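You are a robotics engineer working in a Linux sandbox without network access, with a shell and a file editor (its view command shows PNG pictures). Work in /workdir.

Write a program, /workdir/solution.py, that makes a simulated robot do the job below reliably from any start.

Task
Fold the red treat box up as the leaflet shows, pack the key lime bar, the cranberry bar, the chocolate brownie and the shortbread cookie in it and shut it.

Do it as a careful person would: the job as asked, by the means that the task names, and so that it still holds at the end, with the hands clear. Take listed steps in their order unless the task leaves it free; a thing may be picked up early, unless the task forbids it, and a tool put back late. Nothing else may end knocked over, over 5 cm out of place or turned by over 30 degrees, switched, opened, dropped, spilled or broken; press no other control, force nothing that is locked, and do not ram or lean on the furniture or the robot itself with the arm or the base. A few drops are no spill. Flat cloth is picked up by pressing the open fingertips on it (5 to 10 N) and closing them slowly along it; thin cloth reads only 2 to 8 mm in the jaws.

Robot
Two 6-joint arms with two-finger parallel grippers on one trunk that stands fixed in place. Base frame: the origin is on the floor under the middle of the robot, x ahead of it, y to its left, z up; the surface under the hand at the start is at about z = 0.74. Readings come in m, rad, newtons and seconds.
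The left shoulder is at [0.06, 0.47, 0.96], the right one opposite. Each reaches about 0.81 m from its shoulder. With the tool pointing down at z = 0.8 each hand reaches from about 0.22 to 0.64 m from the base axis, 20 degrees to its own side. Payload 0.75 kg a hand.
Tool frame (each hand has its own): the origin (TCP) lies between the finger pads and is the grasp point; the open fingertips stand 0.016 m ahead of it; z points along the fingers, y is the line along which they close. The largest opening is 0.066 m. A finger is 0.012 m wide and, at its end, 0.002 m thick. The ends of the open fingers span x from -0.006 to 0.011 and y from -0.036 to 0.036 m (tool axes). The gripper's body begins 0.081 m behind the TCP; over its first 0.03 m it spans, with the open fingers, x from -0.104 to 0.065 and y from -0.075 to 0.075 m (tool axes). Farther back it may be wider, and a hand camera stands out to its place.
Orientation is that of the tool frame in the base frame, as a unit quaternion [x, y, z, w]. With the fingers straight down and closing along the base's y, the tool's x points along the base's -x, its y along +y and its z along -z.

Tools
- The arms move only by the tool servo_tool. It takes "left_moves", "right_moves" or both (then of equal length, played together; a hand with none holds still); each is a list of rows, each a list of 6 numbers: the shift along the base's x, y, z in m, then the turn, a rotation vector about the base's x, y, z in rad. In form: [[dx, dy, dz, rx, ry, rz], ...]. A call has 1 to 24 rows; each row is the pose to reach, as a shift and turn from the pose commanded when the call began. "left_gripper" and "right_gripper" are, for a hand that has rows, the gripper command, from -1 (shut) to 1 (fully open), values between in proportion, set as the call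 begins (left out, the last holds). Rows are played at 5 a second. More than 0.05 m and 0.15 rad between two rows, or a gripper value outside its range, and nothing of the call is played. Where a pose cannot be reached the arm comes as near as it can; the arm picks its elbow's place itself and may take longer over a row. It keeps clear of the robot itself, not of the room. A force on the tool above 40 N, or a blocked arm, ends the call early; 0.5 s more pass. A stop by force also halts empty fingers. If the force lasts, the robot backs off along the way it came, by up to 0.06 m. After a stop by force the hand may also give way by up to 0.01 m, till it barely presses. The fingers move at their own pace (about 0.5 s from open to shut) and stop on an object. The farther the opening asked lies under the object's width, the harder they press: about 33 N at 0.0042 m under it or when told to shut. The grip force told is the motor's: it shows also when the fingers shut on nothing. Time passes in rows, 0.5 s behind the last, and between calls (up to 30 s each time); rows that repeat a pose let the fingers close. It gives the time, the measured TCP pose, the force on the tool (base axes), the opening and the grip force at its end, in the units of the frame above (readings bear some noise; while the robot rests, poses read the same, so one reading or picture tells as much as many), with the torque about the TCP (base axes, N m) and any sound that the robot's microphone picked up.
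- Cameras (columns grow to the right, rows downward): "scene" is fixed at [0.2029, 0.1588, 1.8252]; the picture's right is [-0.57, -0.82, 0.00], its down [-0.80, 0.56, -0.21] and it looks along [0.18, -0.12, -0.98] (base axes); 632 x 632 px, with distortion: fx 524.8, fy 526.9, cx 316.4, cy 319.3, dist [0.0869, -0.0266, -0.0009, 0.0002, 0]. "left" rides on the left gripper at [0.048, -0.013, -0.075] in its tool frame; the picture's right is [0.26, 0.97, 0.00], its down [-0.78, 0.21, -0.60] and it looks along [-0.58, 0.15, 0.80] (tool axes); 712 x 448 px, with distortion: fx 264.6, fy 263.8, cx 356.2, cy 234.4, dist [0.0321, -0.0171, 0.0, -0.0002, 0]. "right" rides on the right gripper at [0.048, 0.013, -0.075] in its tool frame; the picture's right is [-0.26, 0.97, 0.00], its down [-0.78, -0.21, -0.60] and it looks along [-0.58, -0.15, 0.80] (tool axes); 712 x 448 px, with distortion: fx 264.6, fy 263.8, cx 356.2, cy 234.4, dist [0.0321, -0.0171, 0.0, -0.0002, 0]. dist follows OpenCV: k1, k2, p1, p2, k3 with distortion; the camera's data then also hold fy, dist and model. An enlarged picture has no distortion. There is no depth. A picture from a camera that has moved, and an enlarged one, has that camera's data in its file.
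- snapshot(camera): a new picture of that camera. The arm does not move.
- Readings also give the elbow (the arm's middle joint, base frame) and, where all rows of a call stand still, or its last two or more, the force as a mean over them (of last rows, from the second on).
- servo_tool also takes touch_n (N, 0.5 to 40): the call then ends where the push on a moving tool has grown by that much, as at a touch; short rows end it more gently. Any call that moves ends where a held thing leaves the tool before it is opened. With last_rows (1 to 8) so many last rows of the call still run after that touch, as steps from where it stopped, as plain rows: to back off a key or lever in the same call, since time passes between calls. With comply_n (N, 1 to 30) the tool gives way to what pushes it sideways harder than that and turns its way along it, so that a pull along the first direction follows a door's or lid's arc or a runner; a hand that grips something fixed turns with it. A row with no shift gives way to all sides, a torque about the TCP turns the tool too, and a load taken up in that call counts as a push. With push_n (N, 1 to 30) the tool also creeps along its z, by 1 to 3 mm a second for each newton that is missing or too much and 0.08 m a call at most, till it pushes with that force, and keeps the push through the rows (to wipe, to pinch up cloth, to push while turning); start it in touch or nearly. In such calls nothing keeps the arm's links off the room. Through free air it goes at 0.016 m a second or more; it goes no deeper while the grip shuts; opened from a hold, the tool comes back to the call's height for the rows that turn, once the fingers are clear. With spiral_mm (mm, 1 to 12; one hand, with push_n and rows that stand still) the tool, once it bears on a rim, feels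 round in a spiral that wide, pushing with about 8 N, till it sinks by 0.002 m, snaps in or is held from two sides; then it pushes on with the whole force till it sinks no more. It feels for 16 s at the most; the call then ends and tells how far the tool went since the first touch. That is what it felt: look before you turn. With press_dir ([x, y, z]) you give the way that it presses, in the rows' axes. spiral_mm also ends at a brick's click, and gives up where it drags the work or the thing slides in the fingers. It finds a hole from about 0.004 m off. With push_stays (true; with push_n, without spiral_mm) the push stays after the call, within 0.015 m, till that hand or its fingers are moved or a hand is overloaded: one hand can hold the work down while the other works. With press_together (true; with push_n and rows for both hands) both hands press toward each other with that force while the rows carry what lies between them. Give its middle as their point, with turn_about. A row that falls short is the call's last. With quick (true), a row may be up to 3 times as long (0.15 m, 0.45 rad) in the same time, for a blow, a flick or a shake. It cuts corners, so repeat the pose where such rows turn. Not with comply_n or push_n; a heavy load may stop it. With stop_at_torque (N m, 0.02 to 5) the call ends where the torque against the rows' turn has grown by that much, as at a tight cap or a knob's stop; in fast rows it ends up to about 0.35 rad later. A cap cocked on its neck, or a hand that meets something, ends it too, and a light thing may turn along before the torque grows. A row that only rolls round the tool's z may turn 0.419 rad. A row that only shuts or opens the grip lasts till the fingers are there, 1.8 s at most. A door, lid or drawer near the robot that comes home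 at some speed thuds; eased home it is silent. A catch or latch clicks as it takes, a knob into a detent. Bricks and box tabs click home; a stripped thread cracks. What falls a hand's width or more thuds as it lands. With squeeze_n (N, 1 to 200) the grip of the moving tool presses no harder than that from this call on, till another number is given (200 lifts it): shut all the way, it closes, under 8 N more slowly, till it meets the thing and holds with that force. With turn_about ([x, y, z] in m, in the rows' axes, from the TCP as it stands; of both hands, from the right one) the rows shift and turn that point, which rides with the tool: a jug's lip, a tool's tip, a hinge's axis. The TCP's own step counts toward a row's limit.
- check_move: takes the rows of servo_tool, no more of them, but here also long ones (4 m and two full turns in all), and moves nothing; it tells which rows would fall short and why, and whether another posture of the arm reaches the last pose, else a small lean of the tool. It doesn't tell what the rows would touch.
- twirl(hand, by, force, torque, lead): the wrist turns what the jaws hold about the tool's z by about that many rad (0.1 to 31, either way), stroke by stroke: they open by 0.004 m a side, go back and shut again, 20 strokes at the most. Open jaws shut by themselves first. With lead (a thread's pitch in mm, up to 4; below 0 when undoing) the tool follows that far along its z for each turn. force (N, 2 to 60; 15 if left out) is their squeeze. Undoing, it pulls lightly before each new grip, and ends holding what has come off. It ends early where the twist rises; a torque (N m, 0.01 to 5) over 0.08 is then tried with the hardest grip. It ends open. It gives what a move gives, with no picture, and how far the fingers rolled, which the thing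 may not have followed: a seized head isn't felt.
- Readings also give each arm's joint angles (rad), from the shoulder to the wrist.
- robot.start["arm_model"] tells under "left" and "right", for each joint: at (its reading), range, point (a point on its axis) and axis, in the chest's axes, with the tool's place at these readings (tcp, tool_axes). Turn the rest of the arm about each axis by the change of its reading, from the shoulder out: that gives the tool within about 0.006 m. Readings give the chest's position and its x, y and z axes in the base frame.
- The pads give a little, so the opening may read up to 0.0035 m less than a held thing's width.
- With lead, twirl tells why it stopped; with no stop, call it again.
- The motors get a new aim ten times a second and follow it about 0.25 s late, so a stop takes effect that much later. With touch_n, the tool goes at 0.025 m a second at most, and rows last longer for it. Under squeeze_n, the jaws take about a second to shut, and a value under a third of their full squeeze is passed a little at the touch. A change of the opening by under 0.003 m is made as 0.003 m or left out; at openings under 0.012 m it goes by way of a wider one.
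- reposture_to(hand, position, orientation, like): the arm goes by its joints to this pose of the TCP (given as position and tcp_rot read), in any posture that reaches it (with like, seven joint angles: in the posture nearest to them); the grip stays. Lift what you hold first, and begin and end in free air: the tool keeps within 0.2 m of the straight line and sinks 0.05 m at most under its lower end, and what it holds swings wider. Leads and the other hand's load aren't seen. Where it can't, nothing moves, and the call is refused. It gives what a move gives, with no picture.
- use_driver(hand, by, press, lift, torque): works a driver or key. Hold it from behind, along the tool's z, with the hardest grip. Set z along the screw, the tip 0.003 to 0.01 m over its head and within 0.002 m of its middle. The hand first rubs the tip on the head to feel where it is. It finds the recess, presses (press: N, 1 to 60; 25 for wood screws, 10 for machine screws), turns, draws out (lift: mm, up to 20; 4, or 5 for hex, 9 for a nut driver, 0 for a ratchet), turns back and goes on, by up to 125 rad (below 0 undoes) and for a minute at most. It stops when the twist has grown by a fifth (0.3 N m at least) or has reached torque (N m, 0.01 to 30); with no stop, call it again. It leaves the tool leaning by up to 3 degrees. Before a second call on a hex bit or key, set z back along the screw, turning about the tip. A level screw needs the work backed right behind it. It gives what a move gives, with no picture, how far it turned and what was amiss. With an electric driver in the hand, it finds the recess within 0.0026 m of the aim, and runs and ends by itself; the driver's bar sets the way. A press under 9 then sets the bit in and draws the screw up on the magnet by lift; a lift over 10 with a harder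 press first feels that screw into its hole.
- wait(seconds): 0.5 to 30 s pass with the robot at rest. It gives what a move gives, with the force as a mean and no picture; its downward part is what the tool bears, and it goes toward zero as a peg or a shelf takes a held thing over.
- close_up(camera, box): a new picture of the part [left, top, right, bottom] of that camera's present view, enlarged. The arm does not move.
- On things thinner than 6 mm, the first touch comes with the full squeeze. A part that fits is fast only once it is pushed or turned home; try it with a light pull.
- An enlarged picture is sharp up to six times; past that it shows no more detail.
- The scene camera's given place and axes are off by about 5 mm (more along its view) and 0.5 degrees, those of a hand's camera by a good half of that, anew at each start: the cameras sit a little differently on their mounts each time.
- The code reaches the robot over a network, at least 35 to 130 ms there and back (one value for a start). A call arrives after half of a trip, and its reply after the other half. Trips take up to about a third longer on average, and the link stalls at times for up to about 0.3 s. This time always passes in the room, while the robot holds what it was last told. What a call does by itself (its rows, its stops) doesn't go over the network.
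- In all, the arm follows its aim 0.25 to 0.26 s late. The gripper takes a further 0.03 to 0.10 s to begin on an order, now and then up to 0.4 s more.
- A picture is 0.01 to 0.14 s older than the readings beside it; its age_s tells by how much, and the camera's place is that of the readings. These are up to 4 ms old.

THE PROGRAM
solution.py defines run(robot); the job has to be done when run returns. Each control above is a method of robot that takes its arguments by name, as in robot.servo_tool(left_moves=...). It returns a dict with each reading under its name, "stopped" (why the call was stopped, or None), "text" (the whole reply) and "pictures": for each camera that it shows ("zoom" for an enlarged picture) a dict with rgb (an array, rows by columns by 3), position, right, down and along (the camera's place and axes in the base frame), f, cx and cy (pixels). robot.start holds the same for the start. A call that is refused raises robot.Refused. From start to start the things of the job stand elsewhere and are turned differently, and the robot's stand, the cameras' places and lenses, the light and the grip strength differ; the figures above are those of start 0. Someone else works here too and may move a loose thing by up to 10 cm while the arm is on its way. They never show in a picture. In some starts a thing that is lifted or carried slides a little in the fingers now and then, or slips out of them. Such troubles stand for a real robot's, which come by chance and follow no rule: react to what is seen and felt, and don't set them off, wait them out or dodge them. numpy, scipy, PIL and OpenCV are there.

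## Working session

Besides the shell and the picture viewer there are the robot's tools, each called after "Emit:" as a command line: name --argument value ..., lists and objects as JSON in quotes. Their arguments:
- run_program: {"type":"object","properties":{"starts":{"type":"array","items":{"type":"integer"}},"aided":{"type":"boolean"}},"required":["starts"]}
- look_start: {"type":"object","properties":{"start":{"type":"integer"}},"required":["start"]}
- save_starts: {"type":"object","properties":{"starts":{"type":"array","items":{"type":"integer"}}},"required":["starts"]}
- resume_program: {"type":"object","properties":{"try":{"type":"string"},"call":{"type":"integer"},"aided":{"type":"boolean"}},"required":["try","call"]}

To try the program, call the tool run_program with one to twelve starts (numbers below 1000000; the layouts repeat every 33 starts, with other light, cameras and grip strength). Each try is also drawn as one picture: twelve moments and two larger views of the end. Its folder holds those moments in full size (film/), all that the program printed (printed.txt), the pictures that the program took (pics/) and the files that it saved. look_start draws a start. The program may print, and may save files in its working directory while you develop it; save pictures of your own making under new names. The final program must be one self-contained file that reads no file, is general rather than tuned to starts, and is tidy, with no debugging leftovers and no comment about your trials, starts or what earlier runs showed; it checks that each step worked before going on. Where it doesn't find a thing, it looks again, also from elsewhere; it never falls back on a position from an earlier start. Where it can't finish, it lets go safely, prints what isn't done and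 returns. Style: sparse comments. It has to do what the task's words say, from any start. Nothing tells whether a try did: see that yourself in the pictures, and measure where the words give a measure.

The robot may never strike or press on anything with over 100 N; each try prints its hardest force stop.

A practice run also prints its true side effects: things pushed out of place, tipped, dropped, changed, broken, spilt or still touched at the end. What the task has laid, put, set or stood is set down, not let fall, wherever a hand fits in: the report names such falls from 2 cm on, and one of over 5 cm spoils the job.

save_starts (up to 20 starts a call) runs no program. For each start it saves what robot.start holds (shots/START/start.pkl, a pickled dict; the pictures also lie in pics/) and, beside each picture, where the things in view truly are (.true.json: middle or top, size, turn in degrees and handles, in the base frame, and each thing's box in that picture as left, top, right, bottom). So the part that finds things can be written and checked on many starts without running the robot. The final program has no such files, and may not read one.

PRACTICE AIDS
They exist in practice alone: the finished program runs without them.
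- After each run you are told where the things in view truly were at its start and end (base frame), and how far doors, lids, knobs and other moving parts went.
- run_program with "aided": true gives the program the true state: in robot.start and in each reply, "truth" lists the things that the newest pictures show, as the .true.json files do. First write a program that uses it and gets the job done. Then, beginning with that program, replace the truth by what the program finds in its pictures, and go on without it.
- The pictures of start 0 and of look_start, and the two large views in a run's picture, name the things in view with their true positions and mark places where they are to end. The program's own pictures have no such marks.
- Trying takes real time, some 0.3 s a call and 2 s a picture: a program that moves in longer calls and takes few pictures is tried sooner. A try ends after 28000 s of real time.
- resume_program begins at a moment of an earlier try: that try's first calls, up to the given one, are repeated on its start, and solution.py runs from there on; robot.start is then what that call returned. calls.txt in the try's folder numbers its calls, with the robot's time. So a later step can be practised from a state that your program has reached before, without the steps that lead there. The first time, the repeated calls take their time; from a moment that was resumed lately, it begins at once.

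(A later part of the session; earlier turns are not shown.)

View /workdir/runs/067_start128/film/10_1393s.png

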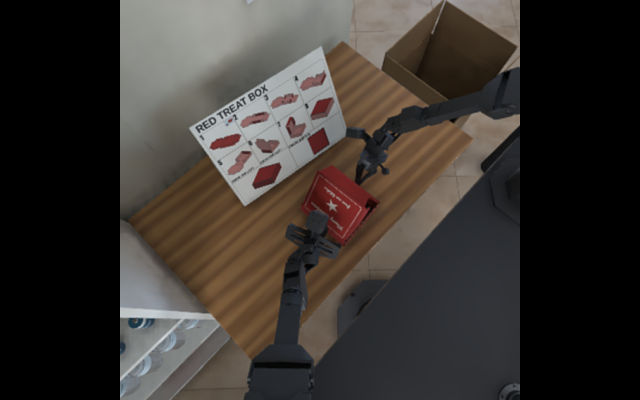

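```bash
cd /workdir && ls && wc -l lib/*.py && cat mk && cat lib/a_core.py
```

```text
__pycache__
exp
lib
mk
old
pics
runs
shots
solution.py
start0
tools
view
   336 lib/a_core.py
   336 lib/b_see.py
   103 lib/b_treat.py
   248 lib/c_bench.py
   370 lib/d_fold.py
   133 lib/dev.py
   273 lib/e_pack.py
   204 lib/f_job.py
    24 lib/k0.py
  2027 total
#!/bin/bash
# ./mk            final build;  ./mk exp/X.py   build with dev hooks
F="lib/a_core.py lib/b_see.py lib/b_treat.py lib/c_bench.py lib/d_fold.py lib/e_pack.py lib/f_job.py"
if [ $# = 0 ]; then cat $F > solution.py; else cat $F lib/dev.py "$@" > solution.py; fi
python3 -m pyflakes solution.py 2>/dev/null | head; python3 -m py_compile solution.py
"""Folds the red treat box, packs the four treats in it and shuts it."""
import re
from collections import namedtuple
from contextlib import suppress
from functools import cached_property
from itertools import product

import cv2
import numpy as np
from scipy.optimize import least_squares
from scipy.spatial.transform import Rotation

UP = np.array([0.0, 0.0, 1.0])
# The hands go by the end of the box that they work on.
HANDS = ("front", "rear")


class Trouble(Exception):
    """A step cannot be done."""


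class Slip(Trouble):
    """What the fingers held has left them."""


class Refusal(Trouble):
    """The robot would not make a move."""


def sin(degrees):
    return np.sin(np.radians(degrees))


def cos(degrees):
    return np.cos(np.radians(degrees))


def unit(v):
    v = np.asarray(v, float)
    return v / np.linalg.norm(v)


def cross(a, b):
    return np.array([a[1] * b[2] - a[2] * b[1], a[2] * b[0] - a[0] * b[2], a[0] * b[1] - a[1] * b[0]])


def rot(v):
    return cv2.Rodrigues(np.asarray(v, float))[0]


def rotvec(R):
    w = np.array([R[2, 1] - R[1, 2], R[0, 2] - R[2, 0], R[1, 0] - R[0, 1]]) / 2
    sine, cosine = np.linalg.norm(w), (np.trace(R) - 1) / 2
    if cosine < -0.9:
        return Rotation.from_matrix(R).as_rotvec()
    return w * (np.arctan2(sine, cosine) / sine if sine > 1e-9 else 1.0)


def orthonormal(M):
    U, _, V = np.linalg.svd(M)
    return U @ V


def frame(z, y):
    """Tool axes with the fingers along z, closing as nearly along y as can be."""
    z = unit(z)
    y = unit(np.asarray(y, float) - z * np.dot(y, z))
    return np.column_stack([cross(y, z), y, z])


# ---------------------------------------------------------------- arms

TIP = np.array([0.004, 0.0, 0.0165])
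# The outermost corners of the hand and its wrist, from the fingertips.
HAND = np.array([[x, s * y, z] for s in (1, -1) for x, y, z in (
    (-0.114, 0.023, -0.108), (-0.114, 0.023, -0.153), (-0.02, 0.076, -0.087), (0.018, 0.076, -0.087),
    (0, 0.076, -0.114), (0.06, 0.025, -0.088), (0.06, 0.025, -0.108), (-0.032, 0.035, -0.23), (0.032, 0.035, -0.23),
    (0, 0.06, -0.05))])
JOINTS = [0, 1, 3, 4, 5, 6]
# Joint servos: stiffness, sag under the arm's weight, and the dead band of their friction.
STIFFNESS = np.array([120.0, 265.0, 227.0, 40.0, 120.0, 10.4])
SAG = np.array([[0, 3.46, -2.65, -0.9, -2.3, 0], [0, 2.2, 4.22, 6.2, 13.4, 0]]) / 1000
BAND = np.array([[5.8, 3.35, 10.7, 5.2, 3.3, 7.4], [0, 1.48, -0.4, 4.0, -1.5, 0]]) / 1000


class Pose:
    """Place of the fingertips' middle, the tool's axes, and the force to press with."""

    def __init__(self, p, R, force=(0, 0, 0)):
        self.p, self.R, self.force = np.array(p, float), R, np.array(force, float)

    def shifted(self, by):
        return Pose(self.p + by, self.R, self.force)

    def pressing(self, force):
        return Pose(self.p, self.R, force)

    def toward(self, other, part):
        return Pose(self.p + (other.p - self.p) * part, rot(rotvec(other.R @ self.R.T) * part) @ self.R,
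                    self.force + (other.force - self.force) * part)


class Arm:
    """Kinematics of one arm. True angles are the motors' readings plus `offsets`."""

    UPPER, CRANK, FORE, TOOL = 0.30586, 0.19611, 0.3, 0.1997

    def __init__(self, name, start):
        model = start["arm_model"][name]
        self.name = name
        self.range = np.array(model["range"])[JOINTS]
        self.shoulder = np.array(model["point"][1]) + np.round(start["chest position"], 3)
        self.sense = np.sign(model["axis"][0][2])
        self.offsets, self.shift = np.zeros(6), np.zeros(3)
        self.side, self.force = np.zeros(6), np.zeros(3)
        self.update(start)
        self.aim, self.command = self.read, self.measured
        camera, (p, R) = start["pictures"][name], self.chain(self.read)[:2]
        self.given_mount = (R.T @ (camera["position"] - p),
                            R.T @ orthonormal(np.column_stack([camera[k] for k in ("right", "down", "along")])))
        self.mount_error = np.zeros(6)

    def chain(self, q):
        """TCP place and axes, and each joint's axis and a point on it."""
        waist = rot(UP * self.sense * q[0])
        fore = waist @ rot([0, q[1] + q[2], 0])
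        rolled = fore @ rot(UP * self.sense * q[3])
        R = rolled @ rot([0, q[4], 0]) @ rot(UP * self.sense * q[5])
        elbow = self.shoulder + waist @ [np.sin(q[1] + self.CRANK), 0, np.cos(q[1] + self.CRANK)] * self.UPPER
        wrist = elbow + fore[:, 2] * self.FORE
        axes = np.array([UP * self.sense, waist[:, 1], waist[:, 1], fore[:, 2] * self.sense, rolled[:, 1],
                         R[:, 2] * self.sense])
        return wrist + R[:, 2] * self.TOOL, R, axes, np.array([self.shoulder] * 2 + [elbow] + [wrist] * 3)

    def pose(self, read):
        """True pose of the fingertips at these motor angles."""
        p, R = self.chain(read + self.offsets)[:2]
        return Pose(p + self.shift + R @ TIP, R)

    def corners(self, read):
        """Points on the outside of the hand, and along the forearm's left side."""
        p, R, _, points = self.chain(read + self.offsets)
        return np.vstack([p + (HAND + TIP) @ R.T, np.linspace(points[2], points[3], 12) + [0, 0.03, 0]]) + self.shift

    def camera(self, read):
        """True place and axes of the hand's camera at these motor angles."""
        p, R = self.chain(read + self.offsets)[:2]
        return (p + self.shift + R @ (self.given_mount[0] + self.mount_error[:3]),
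                R @ rot(self.mount_error[3:]) @ self.given_mount[1])

    def calibrate(self, sightings):
        """Fits the arm's errors to sightings: motor angles, camera place, axes and their covariance."""
        prior = np.repeat([0.05, 0.015, 0.0035, 0.005], [6, 3, 3, 3])
        noise = np.diag(np.repeat([0.0005, 0.003], 3) ** 2)
        whiten = [np.linalg.inv(np.linalg.cholesky(s[3] + noise)) for s in sightings]

        def misfits(x):
            self.offsets, self.shift, self.mount_error = x[:6], x[6:9], x[9:]
            rows = []
            for (read, p, R, _), W in zip(sightings, whiten):
                place, axes = self.camera(read)
                rows.append(W @ np.r_[place - p, rotvec(axes @ R.T)])
            return np.r_[np.ravel(rows), x / prior]

        x = least_squares(misfits, np.r_[self.offsets, self.shift, self.mount_error], x_scale=prior).x
        x = least_squares(misfits, x, x_scale=prior, loss="cauchy", f_scale=2).x
        return np.linalg.norm(misfits(x)[:-15].reshape(-1, 6), axis=1)

    def solve(self, pose, near=None):
        """Motor angles for a true pose, next to `near` or with the forearm least twisted; None if out of reach."""
        wrist = pose.p - pose.R @ (TIP + UP * self.TOOL) - self.shift - self.shoulder
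        cosine = (wrist @ wrist - self.UPPER ** 2 - self.FORE ** 2) / (2 * self.UPPER * self.FORE)
        if abs(cosine) > 0.995:
            return None
        bend, heading = np.arccos(cosine), np.arctan2(wrist[1], wrist[0])
        upper = np.arctan2(np.hypot(*wrist[:2]), wrist[2]) - np.arctan2(
            self.FORE * np.sin(bend), self.UPPER + self.FORE * cosine)
        M = rot([0, -upper - bend, 0]) @ rot(-UP * heading) @ pose.R
        options = [np.array([heading * self.sense, upper - self.CRANK, bend + self.CRANK,
                             np.arctan2(s * M[1, 2], s * M[0, 2]) * self.sense, s * np.arccos(min(M[2, 2], 1.0)),
                             np.arctan2(s * M[2, 1], -s * M[2, 0]) * self.sense]) - self.offsets for s in (1, -1)]
        options = [q for q in options if np.all(q > self.range[:, 0] + 0.05) and np.all(q < self.range[:, 1] - 0.05)
                   and (near is None or abs(q - near).max() < 0.9)]
        return min(options, key=lambda q: abs(q[3]) + 0.3 * abs(q[5]), default=None)

    def goal(self):
        return self.pose(self.aim).pressing(self.force)

    def actual(self):
        return self.pose(self.read)

    def weight(self, q):
        """Torque of the arm's own weight on each joint."""
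        p, R, axes, points = self.chain(q)
        masses = ((1, (points[1] + points[2]) / 2, 0.8), (2, (points[2] + points[4]) / 2, 0.75),
                  (5, p - R @ [0.01, 0, 0.11], 0.8))
        torque = np.zeros(6)
        for last, centre, mass in masses:
            torque[:last + 1] += (np.cross(axes, centre - points) @ UP)[:last + 1] * -9.81 * mass
        return torque

    def lead(self, q, side, force):
        """The TCP pose to command so that the soft joints come to rest at q, pressing with force."""
        weight = self.weight(q)
        p, R, axes, points = self.chain(q)
        load = np.cross(axes, p + R @ TIP - points) @ force
        aim = q - SAG[0] - SAG[1] * weight + side * (BAND[0] + BAND[1] * abs(weight)) + load / STIFFNESS
        return self.chain(np.clip(aim, self.range[:, 0] + 0.005, self.range[:, 1] - 0.005))[:2]

    def head_for(self, q, force):
        self.side = np.clip(self.side + (q - self.aim) / 0.002, -1, 1)
        self.aim, self.force, self.command = q, force, self.lead(q, self.side, force)
        return self.command

    def update(self, reply):
        self.opening = reply[self.name + "_gripper_width"]
        self.felt = np.array(reply[self.name + "_force"])
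        self.measured = (np.array(reply[self.name + "_position"]),
                         Rotation.from_quat(reply[self.name + "_tcp_rot"]).as_matrix())
        coarse = np.array(reply[self.name + "_joint angles"])[JOINTS]
        # The position reads finer than the angles do.
        p, _, axes, points = self.chain(coarse)
        self.read = coarse + np.linalg.pinv(np.cross(axes, p - points).T, 1e-3) @ (self.measured[0] - p)


class Body:
    """Moves both arms along true poses, making up for sag and friction."""

    def __init__(self, robot):
        self.robot = robot
        self.arms = {hand: Arm(name, robot.start) for hand, name in zip(HANDS, ("left", "right"))}
        self.clicks = 0

    def __getitem__(self, hand):
        return self.arms[hand]

    def swap(self):
        self.arms = dict(zip(HANDS, (self["rear"], self["front"])))

    def take(self, reply):
        self.clicks += str(reply.get("heard")).count("click")
        for arm in self.arms.values():
            arm.update(reply)
        if reply["stopped"]:
            for arm in self.arms.values():
                # A stopped arm lets go of its force, but is still held up where it is.
                arm.aim, arm.side = arm.read, np.zeros(6)
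                arm.head_for(arm.read, np.zeros(3))
            raise (Slip if "left the tool" in reply["stopped"] else Trouble)(reply["stopped"])

    def call(self, control, **arguments):
        try:
            self.take(getattr(self.robot, control)(**arguments))
        except self.robot.Refused as refusal:
            raise Refusal(refusal) from None

    def anchor(self, hand, q):
        """Goes to q by the joints, after which the commanded pose is known exactly."""
        arm = self[hand]
        side = np.where(abs(q - arm.read) > 0.02, np.sign(q - arm.read), arm.side)
        p, R = arm.lead(q, side, np.zeros(3))
        self.call("reposture_to", hand=arm.name, position=p.tolist(), like=np.insert(q, 2, 0).tolist(),
                  orientation=Rotation.from_matrix(R).as_quat().tolist())
        arm.aim, arm.command, arm.side, arm.force = q, (p, R), side, np.zeros(3)

    def trace(self, hand, legs, start=None):
        """Rows (angles, force) for straight legs, each a Pose or (Pose, metres a row)."""
        arm = self[hand]
        q, force = (arm.aim, arm.force) if start is None else start
        here, rows = arm.pose(q).pressing(force), []
        for leg in legs:
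            to, step = leg if isinstance(leg, tuple) else (leg, 0.035)
            count = max(1, int(np.ceil(max(np.linalg.norm(to.p - here.p) / step,
                                           np.linalg.norm(rotvec(to.R @ here.R.T)) / min(0.12, step * 15),
                                           np.linalg.norm(to.force - here.force) / 6) - 0.01)))
            for i in range(1, count + 1):
                pose = here.toward(to, i / count)
                q = arm.solve(pose, q)
                if q is None:
                    raise Trouble(f"the {arm.name} hand cannot reach {np.round(pose.p, 3)}")
                rows.append((q, pose.force))
            here = to
        return rows

    def open(self, hand, opening):
        if abs(self[hand].opening - opening) > 0.002:
            self.play({}, {hand: opening}, squeeze_n=200)

    def grip(self, hand, opening, force, rows=5):
        self.play({hand: [(self[hand].aim, self[hand].force)] * rows}, {hand: opening}, squeeze_n=force)

    def move(self, grip=None, **legs):
        self.play({hand: self.trace(hand, way) for hand, way in legs.items()}, grip)

    def play(self, rows, grip=None, holding=False, **options):
        """Plays rows of one or both arms; the shorter list waits at its end.
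        Card that slides from between the fingers ends the move only if they are holding it."""
        rows = dict(rows)
        for hand in grip or {}:
            options[self[hand].name + "_gripper"] = float(np.clip(grip[hand] / 0.033 - 1, -1, 1))
            rows.setdefault(hand, [(self[hand].aim, self[hand].force)])
        pressing = {hand: [(arm.aim, arm.force * part) for part in (0.4, 0.7, 1)]
                    for hand, arm in self.arms.items() if arm.force.any()}
        commands, numbers, origins = [], [], {hand: self[hand].command for hand in rows}
        for i in range(max(len(way) for way in rows.values())):
            ends = {hand: (self[hand].command, self[hand].head_for(*way[min(i, len(way) - 1)]))
                    for hand, way in rows.items()}
            count = 1 + int(max(max(np.linalg.norm(b[0] - a[0]) / 0.049, np.linalg.norm(rotvec(b[1] @ a[1].T)) / 0.145)
                                for a, b in ends.values()))
            numbers += [i] * count
            commands += [{hand: (a[0] + (b[0] - a[0]) * part, rot(rotvec(b[1] @ a[1].T) * part) @ a[1])
                          for hand, (a, b) in ends.items()} for part in np.arange(1, count + 1) / count]
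        for first in range(0, len(commands), 24):
            batch = commands[first:first + 24]
            moves = {self[hand].name + "_moves": [np.r_[row[hand][0] - p, rotvec(row[hand][1] @ R.T)].tolist()
                                                  for row in batch] for hand, (p, R) in origins.items()}
            origins = batch[-1]
            try:
                self.call("servo_tool", **moves, **({} if first else options))
            except Slip as slip:
                if holding:
                    raise
                row = re.search(r"row (\d+)", str(slip))
                reached = numbers[first + min(int(row[1]) if row else len(batch), len(batch)) - 1]
                rest = {hand: way[min(reached, len(way) - 1):] for hand, way in rows.items()}
                return self.play(pressing | rest, **options)

    def wait(self, seconds):
        with suppress(Slip):
            self.call("wait", seconds=seconds)

    def look(self, camera, box=None):
        camera = self[camera].name if camera in HANDS else camera
        if box is None:
            return self.robot.snapshot(camera=camera)["pictures"][camera]
        return self.robot.close_up(camera=camera, box=[int(v) for v in box])["pictures"]["zoom"]
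```

```bash
cd /workdir && cat lib/e_pack.py
```

```text
# ---------------------------------------------------------------- handling the treats

BITE, SQUEEZE = 0.0045, 4
# The room that the hands need around the box while they fold it (mm).
ROOM = [(s * x, y) for x, y in ((60, -230), (170, -140), (170, 290), (60, 370)) for s in (1, -1)]
LOOKOUTS = [(0.26, 0.4, 0.98), (0.42, 0.31, 0.95), (0.3, 0.2, 1.0), (0.44, 0.22, 0.98)]


def heading(v):
    return np.arctan2(v[1], v[0])


def depth_in(hull, point):
    return cv2.pointPolygonTest(hull, (float(point[0]), float(point[1])), True)


class Packing(Bench):
    """Finding, moving and packing the treats."""

    def nearer_hand(self, p):
        return "front" if self.place.local(p)[1] < 145 else "rear"

    def search(self, names):
        """Finds these treats, from one lookout after another."""
        best, views = dict.fromkeys(names, (0.12, None)), []
        first = self.nearer_hand(self.treats[names[0]].p) if names[0] in self.treats else "front"
        for pair in (LOOKOUTS[:2], LOOKOUTS[2:]):
            for hand in (first, OTHER[first]):
                for spot in pair:
                    if min(score for score, _ in best.values()) < 0.4:
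                        p = np.array(spot) * [1, -self.body[hand].sense, 1]
                        self.hover(hand, Pose(p, leaning(self.body[hand], p, 0)))
                        views.append(self.view(hand))
                        for name in names:
                            treat, score = find_treat(views[-1], name, self.box)
                            best[name] = max(best[name], (score, treat), key=lambda pair: pair[0])
                self.rest(hand)
        for name, (score, treat) in best.items():
            if treat is None:
                treat, score = find_treat(self.view("scene"), name, self.box)
                if score < 0.12:
                    raise Trouble(f"the {name} was not found")
            self.treats[name] = treat
        for view in views:
            self.chart(view)

    def grasp(self, treat, turn, lean, cant):
        """The pose that takes the treat across, turned and slanted along it and across it (degrees)."""
        along, across = rot(UP * (treat.yaw + np.radians(turn))).T[:2]
        R = frame(along * np.tan(np.radians(lean)) + across * np.tan(np.radians(cant)) - UP, across)
        height = BITE + 0.02 * abs(sin(cant)) - 0.002 * abs(sin(lean))
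        return touching(treat.p + UP * height + R[:, 2] * [0.005, 0.005, 0], R)

    def path(self, treat, goal):
        """The places that a treat is carried through: low, but clear of the other treats and of the box."""
        points = np.linspace(treat.p, goal, 4 + int(np.linalg.norm(goal - treat.p) / 0.025))
        cloud = np.vstack([self.box.cloud(), *[[*corner, TABLE + TALL + 0.006] for other in self.treats.values()
                                               if other is not treat for corner in other.outline()]])
        gaps = np.linalg.norm(points[:, None, :2] - cloud[:, :2], axis=2)
        points[:, 2] = np.maximum((cloud[:, 2] + 0.014 - np.maximum(gaps - 0.055, 0) * 1.5).max(1), TABLE + 0.026)
        return np.vstack([points, goal])

    def route(self, treat, grasp, path, turn):
        """The hand's poses along the path, turning the treat by this much on the way."""
        turns = [rot(UP * turn * part) for part in np.append(np.linspace(0, 1, len(path) - 1), 1)]
        return [Pose(p + R @ (grasp.p - treat.p), R @ grasp.R) for p, R in zip(path, turns)]

    def plan(self, hand, treat, goal, way, leans, cants=(0,)):
        """The best way to take the treat and bring it to the goal with its length along way: the grasp's angles and
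        the turn. None if there is none."""
        arm, path, options = self.body[hand], self.path(treat, goal), []
        cloud = self.box.cloud()
        walls = np.vstack([cloud[cloud[:, 2] > TABLE + 0.01, :2], arm.shoulder[:2]])
        others = [other.outline().astype(np.float32) for other in self.treats.values() if other is not treat]
        margin = unit((treat.p - arm.shoulder) * [1, 1, 0]) * 0.01
        step = 30 if treat.round else 90 if treat.length == treat.width else 180
        for angles in product(range(0, 360, step), leans, cants):
            pose = self.grasp(treat, *angles)
            q = arm.solve(pose)
            fingers = [pose.p + pose.R @ [x, side * y, z] for x in (-0.008, 0.007) for side in (1, -1)
                       for y, z in ((0.033, 0), (0.041, -0.016))]
            gap = min([-depth_in(outline, finger) for outline in others for finger in fingers], default=1)
            if (q is None or gap < 0.003 or q[1] > arm.range[1, 1] - 0.08 or self.intrusion(hand, q)
                    or (pose.p + HAND @ pose.R.T)[:, 2].min() < TABLE + 0.03
                    or any(arm.solve(pose.shifted(by)) is None for by in (UP * 0.08, margin))):
                continue
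            gap = min(gap, *[np.linalg.norm(walls - finger[:2], axis=1).min() for finger in fingers])
            blind = sum(np.linalg.norm(old.p - pose.p) < 0.015 and np.linalg.norm(rotvec(old.R.T @ pose.R)) < 0.7
                        for old in self.blind)
            short = (heading(way) - treat.yaw - np.radians(angles[0]) + np.pi) % (2 * np.pi) - np.pi
            for turn in (short, short - np.copysign(2 * np.pi, short)):
                poses = [pose.shifted(UP * 0.08), pose, *self.route(treat, pose, path, turn)]
                # What stands at the back of the table leans away.
                corners = np.vstack([pose.p + HAND @ pose.R.T for pose in poses])
                corners[:, 0] = np.maximum(corners[:, 0] - 0.5 * (corners[:, 2] - TABLE), 0.36)
                risk = max(0.02 - self.margins(corners).min(), 0) + max(0.012 - gap, 0) * 5
                effort = abs(angles[1]) / 10 + abs(angles[2]) / 4 + abs(turn) * 0.3 + blind * 3
                options.append((effort + risk * 100, angles, turn, poses))
        for _, angles, turn, poses in sorted(options, key=lambda option: option[0]):
            try:
                rows = self.body.trace(hand, poses[1:], (arm.solve(poses[0]), np.zeros(3)))
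            except Trouble:
                continue
            awkward = any(self.intrusion(hand, q) or abs(q[4]) < 0.15 for q, _ in rows)
            if rows[-1][0][1] < arm.range[1, 1] - 0.13 and not awkward:
                return angles, turn
        return None

    def mind_neighbours(self, view, treat):
        """Makes sure that no other treat has come to lie next to this one."""
        for name in sorted(set(TREATS) - self.packed - {treat.name}):
            seen, score = find_treat(view, name, self.box, treat.p, 0.08)
            known = [other.p for other in self.treats.values()]
            if score > 0.3 and np.linalg.norm(np.array(known) - seen.p, axis=1).min() > 0.025:
                self.treats[name] = seen
                raise Trouble(f"the {name} has been moved")

    def move_treat(self, hand, name, goal, way, angles, turn):
        """Takes a treat as planned, once a close look shows it there, and sets it down at the goal."""
        arm, treat = self.body[hand], self.treats[name]
        grasp = self.grasp(treat, *angles)
        self.approach(hand, grasp, 0.066, 0.08)
        period = np.pi / 2 if treat.length == treat.width else np.pi
        for slack, height in ((0.03, 0.024), (0.008, 0)):
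            view = self.view(hand)
            seen, score = find_treat(view, name, self.box, treat.p, z=treat.p[2])
            if score < 0.15:
                # Glare may hide it as well, so another grasp is preferred if it is found here again.
                self.blind.append(grasp)
                del self.treats[name]
                raise Trouble(f"the {name} is no longer there")
            twist = 0 if treat.round else (seen.yaw - treat.yaw + period / 2) % period - period / 2
            moved = np.linalg.norm(seen.p - treat.p) > slack or abs(twist) > slack * 20
            seen.yaw, turn = treat.yaw + twist, turn - twist
            treat = self.treats[name] = seen
            if moved:
                raise Trouble(f"the {name} has been moved")
            if height:
                self.mind_neighbours(view, treat)
            grasp = self.grasp(treat, *angles)
            self.body.move(**{hand: [(grasp.shifted(UP * 0.024), 0.02), (grasp.shifted(UP * height), 0.006)]})
        poses = self.route(treat, grasp, self.path(treat, goal), turn)
        rows = self.body.trace(hand, [(poses[0], 0.012), *poses[1:-1], (poses[-1].shifted(UP * 0.012), 0.015),
                                      (poses[-1], 0.004)])
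        self.body.grip(hand, 0, SQUEEZE, 12)
        del self.treats[name]
        try:
            if not treat.width - 0.012 < arm.opening < treat.width + 0.007:
                raise Trouble(f"the {name} is not in the fingers")
            self.body.play({hand: rows}, holding=True)
        except Trouble:
            self.put_back(hand, [grasp, *poses[:-1]])
            raise
        self.treats[name] = Treat(name, goal, heading(way))
        self.body.open(hand, treat.width + 0.009)
        self.body.move(**{hand: [(poses[-1].shifted(UP * 0.024), 0.008),
                                 *[pose.shifted(UP * 0.02) for pose in poses[-2::-1] if pose.p[2] > TABLE + 0.045]]})

    def put_back(self, hand, poses):
        """After a mishap: takes what may still be in the fingers back along its way, and raises the hand."""
        arm = self.body[hand]
        self.body.grip(hand, 0, SQUEEZE, 8)
        if arm.opening > 0.025:
            reached = np.argmin([np.linalg.norm(pose.p - arm.actual().p) for pose in poses])
            self.body.move(**{hand: [*poses[reached:0:-1], (poses[0], 0.005)]})
        self.body.open(hand, 0.064)
        here = arm.actual()
        self.body.move(**{hand: [here.shifted(UP * np.clip(TABLE + 0.09 - here.p[2], 0.03, 0.08))]})

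    def room(self, corners=ROOM):
        """The part of the table that the box needs on the way to its place, together with these corners there."""
        box, place = self.box, self.place
        between = Box((box.p + place.p) / 2, rot(rotvec(place.R @ box.R.T) / 2) @ box.R, box.angles)
        points = np.vstack([*[place.at(*corner) for corner in corners], *box.slabs(), *between.slabs(),
                            *place.folded(box.angles).slabs()])
        return cv2.convexHull(points[:, :2].astype(np.float32))

    def stranded(self, name):
        """Whether the treat lies by a hand that cannot reach its place in the box."""
        arm = self.body[self.nearer_hand(self.treats[name].p)]
        return np.linalg.norm((self.place.at(*TREATS[name][3]) - arm.shoulder)[:2]) > 0.625

    def free_spot(self, hand, name, room):
        """A place on the table within the hand's easy reach, clear of the room and of the other treats."""
        spots = np.array([(x, y, TABLE) for x in MAP_X[::2] if 0.32 < x < 0.6 for y in MAP_Y[::2]])
        spots = spots[abs(np.linalg.norm((spots - self.body[hand].shoulder)[:, :2], axis=1) - 0.41) < 0.14]
        clear = np.min([self.margins(spots) - 0.04, self.edge - 0.1 - spots[:, 1],
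                        [-depth_in(room, p) - 0.036 for p in spots],
                        *[np.linalg.norm(spots - other.p, axis=1) - 0.08
                          for other in self.treats.values() if other.name != name]], 0)
        return spots[np.argmax(np.minimum(clear, 0.012) - 0.03 * np.linalg.norm(spots - self.treats[name].p, axis=1))]

    def park(self, name, room):
        """Moves a treat to a free place from where it is easily taken."""
        if name not in self.treats:
            self.search([name])
        treat = self.treats[name]
        hand = self.nearer_hand(treat.p)
        goal = self.free_spot(hand, name, room)
        way = goal - self.body[hand].shoulder
        plan = self.plan(hand, treat, goal, way, (0, 10, 20, 30, 40, 45), (0, 8, -8, 14, -14))
        if plan is None:
            self.draw_nearer(hand, self.treats.pop(name), goal)
        else:
            self.move_treat(hand, name, goal, way, *plan)

    def draw_nearer(self, hand, treat, goal):
        """Draws a treat that the fingers cannot take where it lies into the open, under a light fingertip."""
        arm, card = self.body[hand], self.box.cloud()[:, :2]

        def reach(p):
            return np.linalg.norm((p - arm.shoulder)[:2])

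        def drawbacks(by):
            end, way = treat.p + by, np.linspace(treat.p + by / 4, treat.p + by, 6)[:, :2]
            gaps = np.array([np.linalg.norm(way - other.p[:2], axis=1).min() for other in self.treats.values()])
            faults = [reach(end) - 0.55, end[1] - self.edge + 0.1, 0.04 - self.margins(end),
                      0.04 - np.linalg.norm(way[:, None] - card, axis=2).min(), *(0.15 - 2 * gaps)]
            return np.linalg.norm(end - goal) + 5 * np.maximum(faults, 0).sum()

        inward = min((np.array([cos(a), sin(a), 0]) * length
                      for a in range(0, 360, 15) for length in (0.05, 0.08, 0.11)), key=drawbacks)
        for slant in product((0, 15, 30, 40), (0, -90 * arm.sense)):
            start, end = (touching(p + UP * TALL, leaning(arm, p, np.interp(reach(p), [0.56, 0.72], [8, 48]), *slant))
                          for p in (treat.p + unit(inward) * 0.008, treat.p + inward))
            q = arm.solve(start)
            if q is not None and not self.intrusion(hand, q):
                break
        else:
            raise Trouble(f"the {treat.name} cannot be reached")
        self.approach(hand, start, 0, 0.025)
        self.press(3, **{hand: start})
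        self.body.move(**{hand: [(end.pressing(unit(inward) - UP * 3), 0.006)]})
        self.lift(hand)

    def bring(self, name, x, y):
        """Puts a treat on this spot of the box and tells so; one that lies awkwardly is only brought nearer."""
        if name not in self.treats:
            self.search([name])
        treat = self.treats[name]
        hand = self.nearer_hand(treat.p)
        goal, way = self.box.at(x, y, CARD * 1000), self.box.way(0, INWARD[hand])
        plan = self.plan(hand, treat, goal, way, (0, 8, 15, 22))
        if plan is None:
            corners = np.vstack(self.box.slabs())
            corners = np.vstack([corners + self.box.way(0, -0.03), corners])
            self.park(name, cv2.convexHull(corners[:, :2].astype(np.float32)))
        else:
            self.move_treat(hand, name, goal, way, *plan)
        return plan is not None

    def stow(self, name):
        if self.bring(name, *TREATS[name][3]):
            self.packed.add(name)

    def look_inside(self):
        """Sees from above whether the packed treats lie in the box, and forgets those that do not."""
        unseen = set(self.packed)
        for y, lean in ((-45, 12), (-20, 5), (-70, 28)):
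            if unseen:
                self.approach("front", Pose(self.box.at(0, y, 130), self.box.tool(0, lean, (0, -1))), 0.066, 0)
                view = self.view("front")
            for name in sorted(unseen):
                treat, score = find_treat(view, name, self.box, self.box.p, 0.075, TABLE + CARD)
                if score > 0.1 and np.all(abs(self.box.local(treat.p)[:2]) < [70, 62]):
                    self.treats[name] = treat
                    unseen.remove(name)
        for name in unseen:
            self.packed.remove(name)
            del self.treats[name]
        self.rest("front")
```

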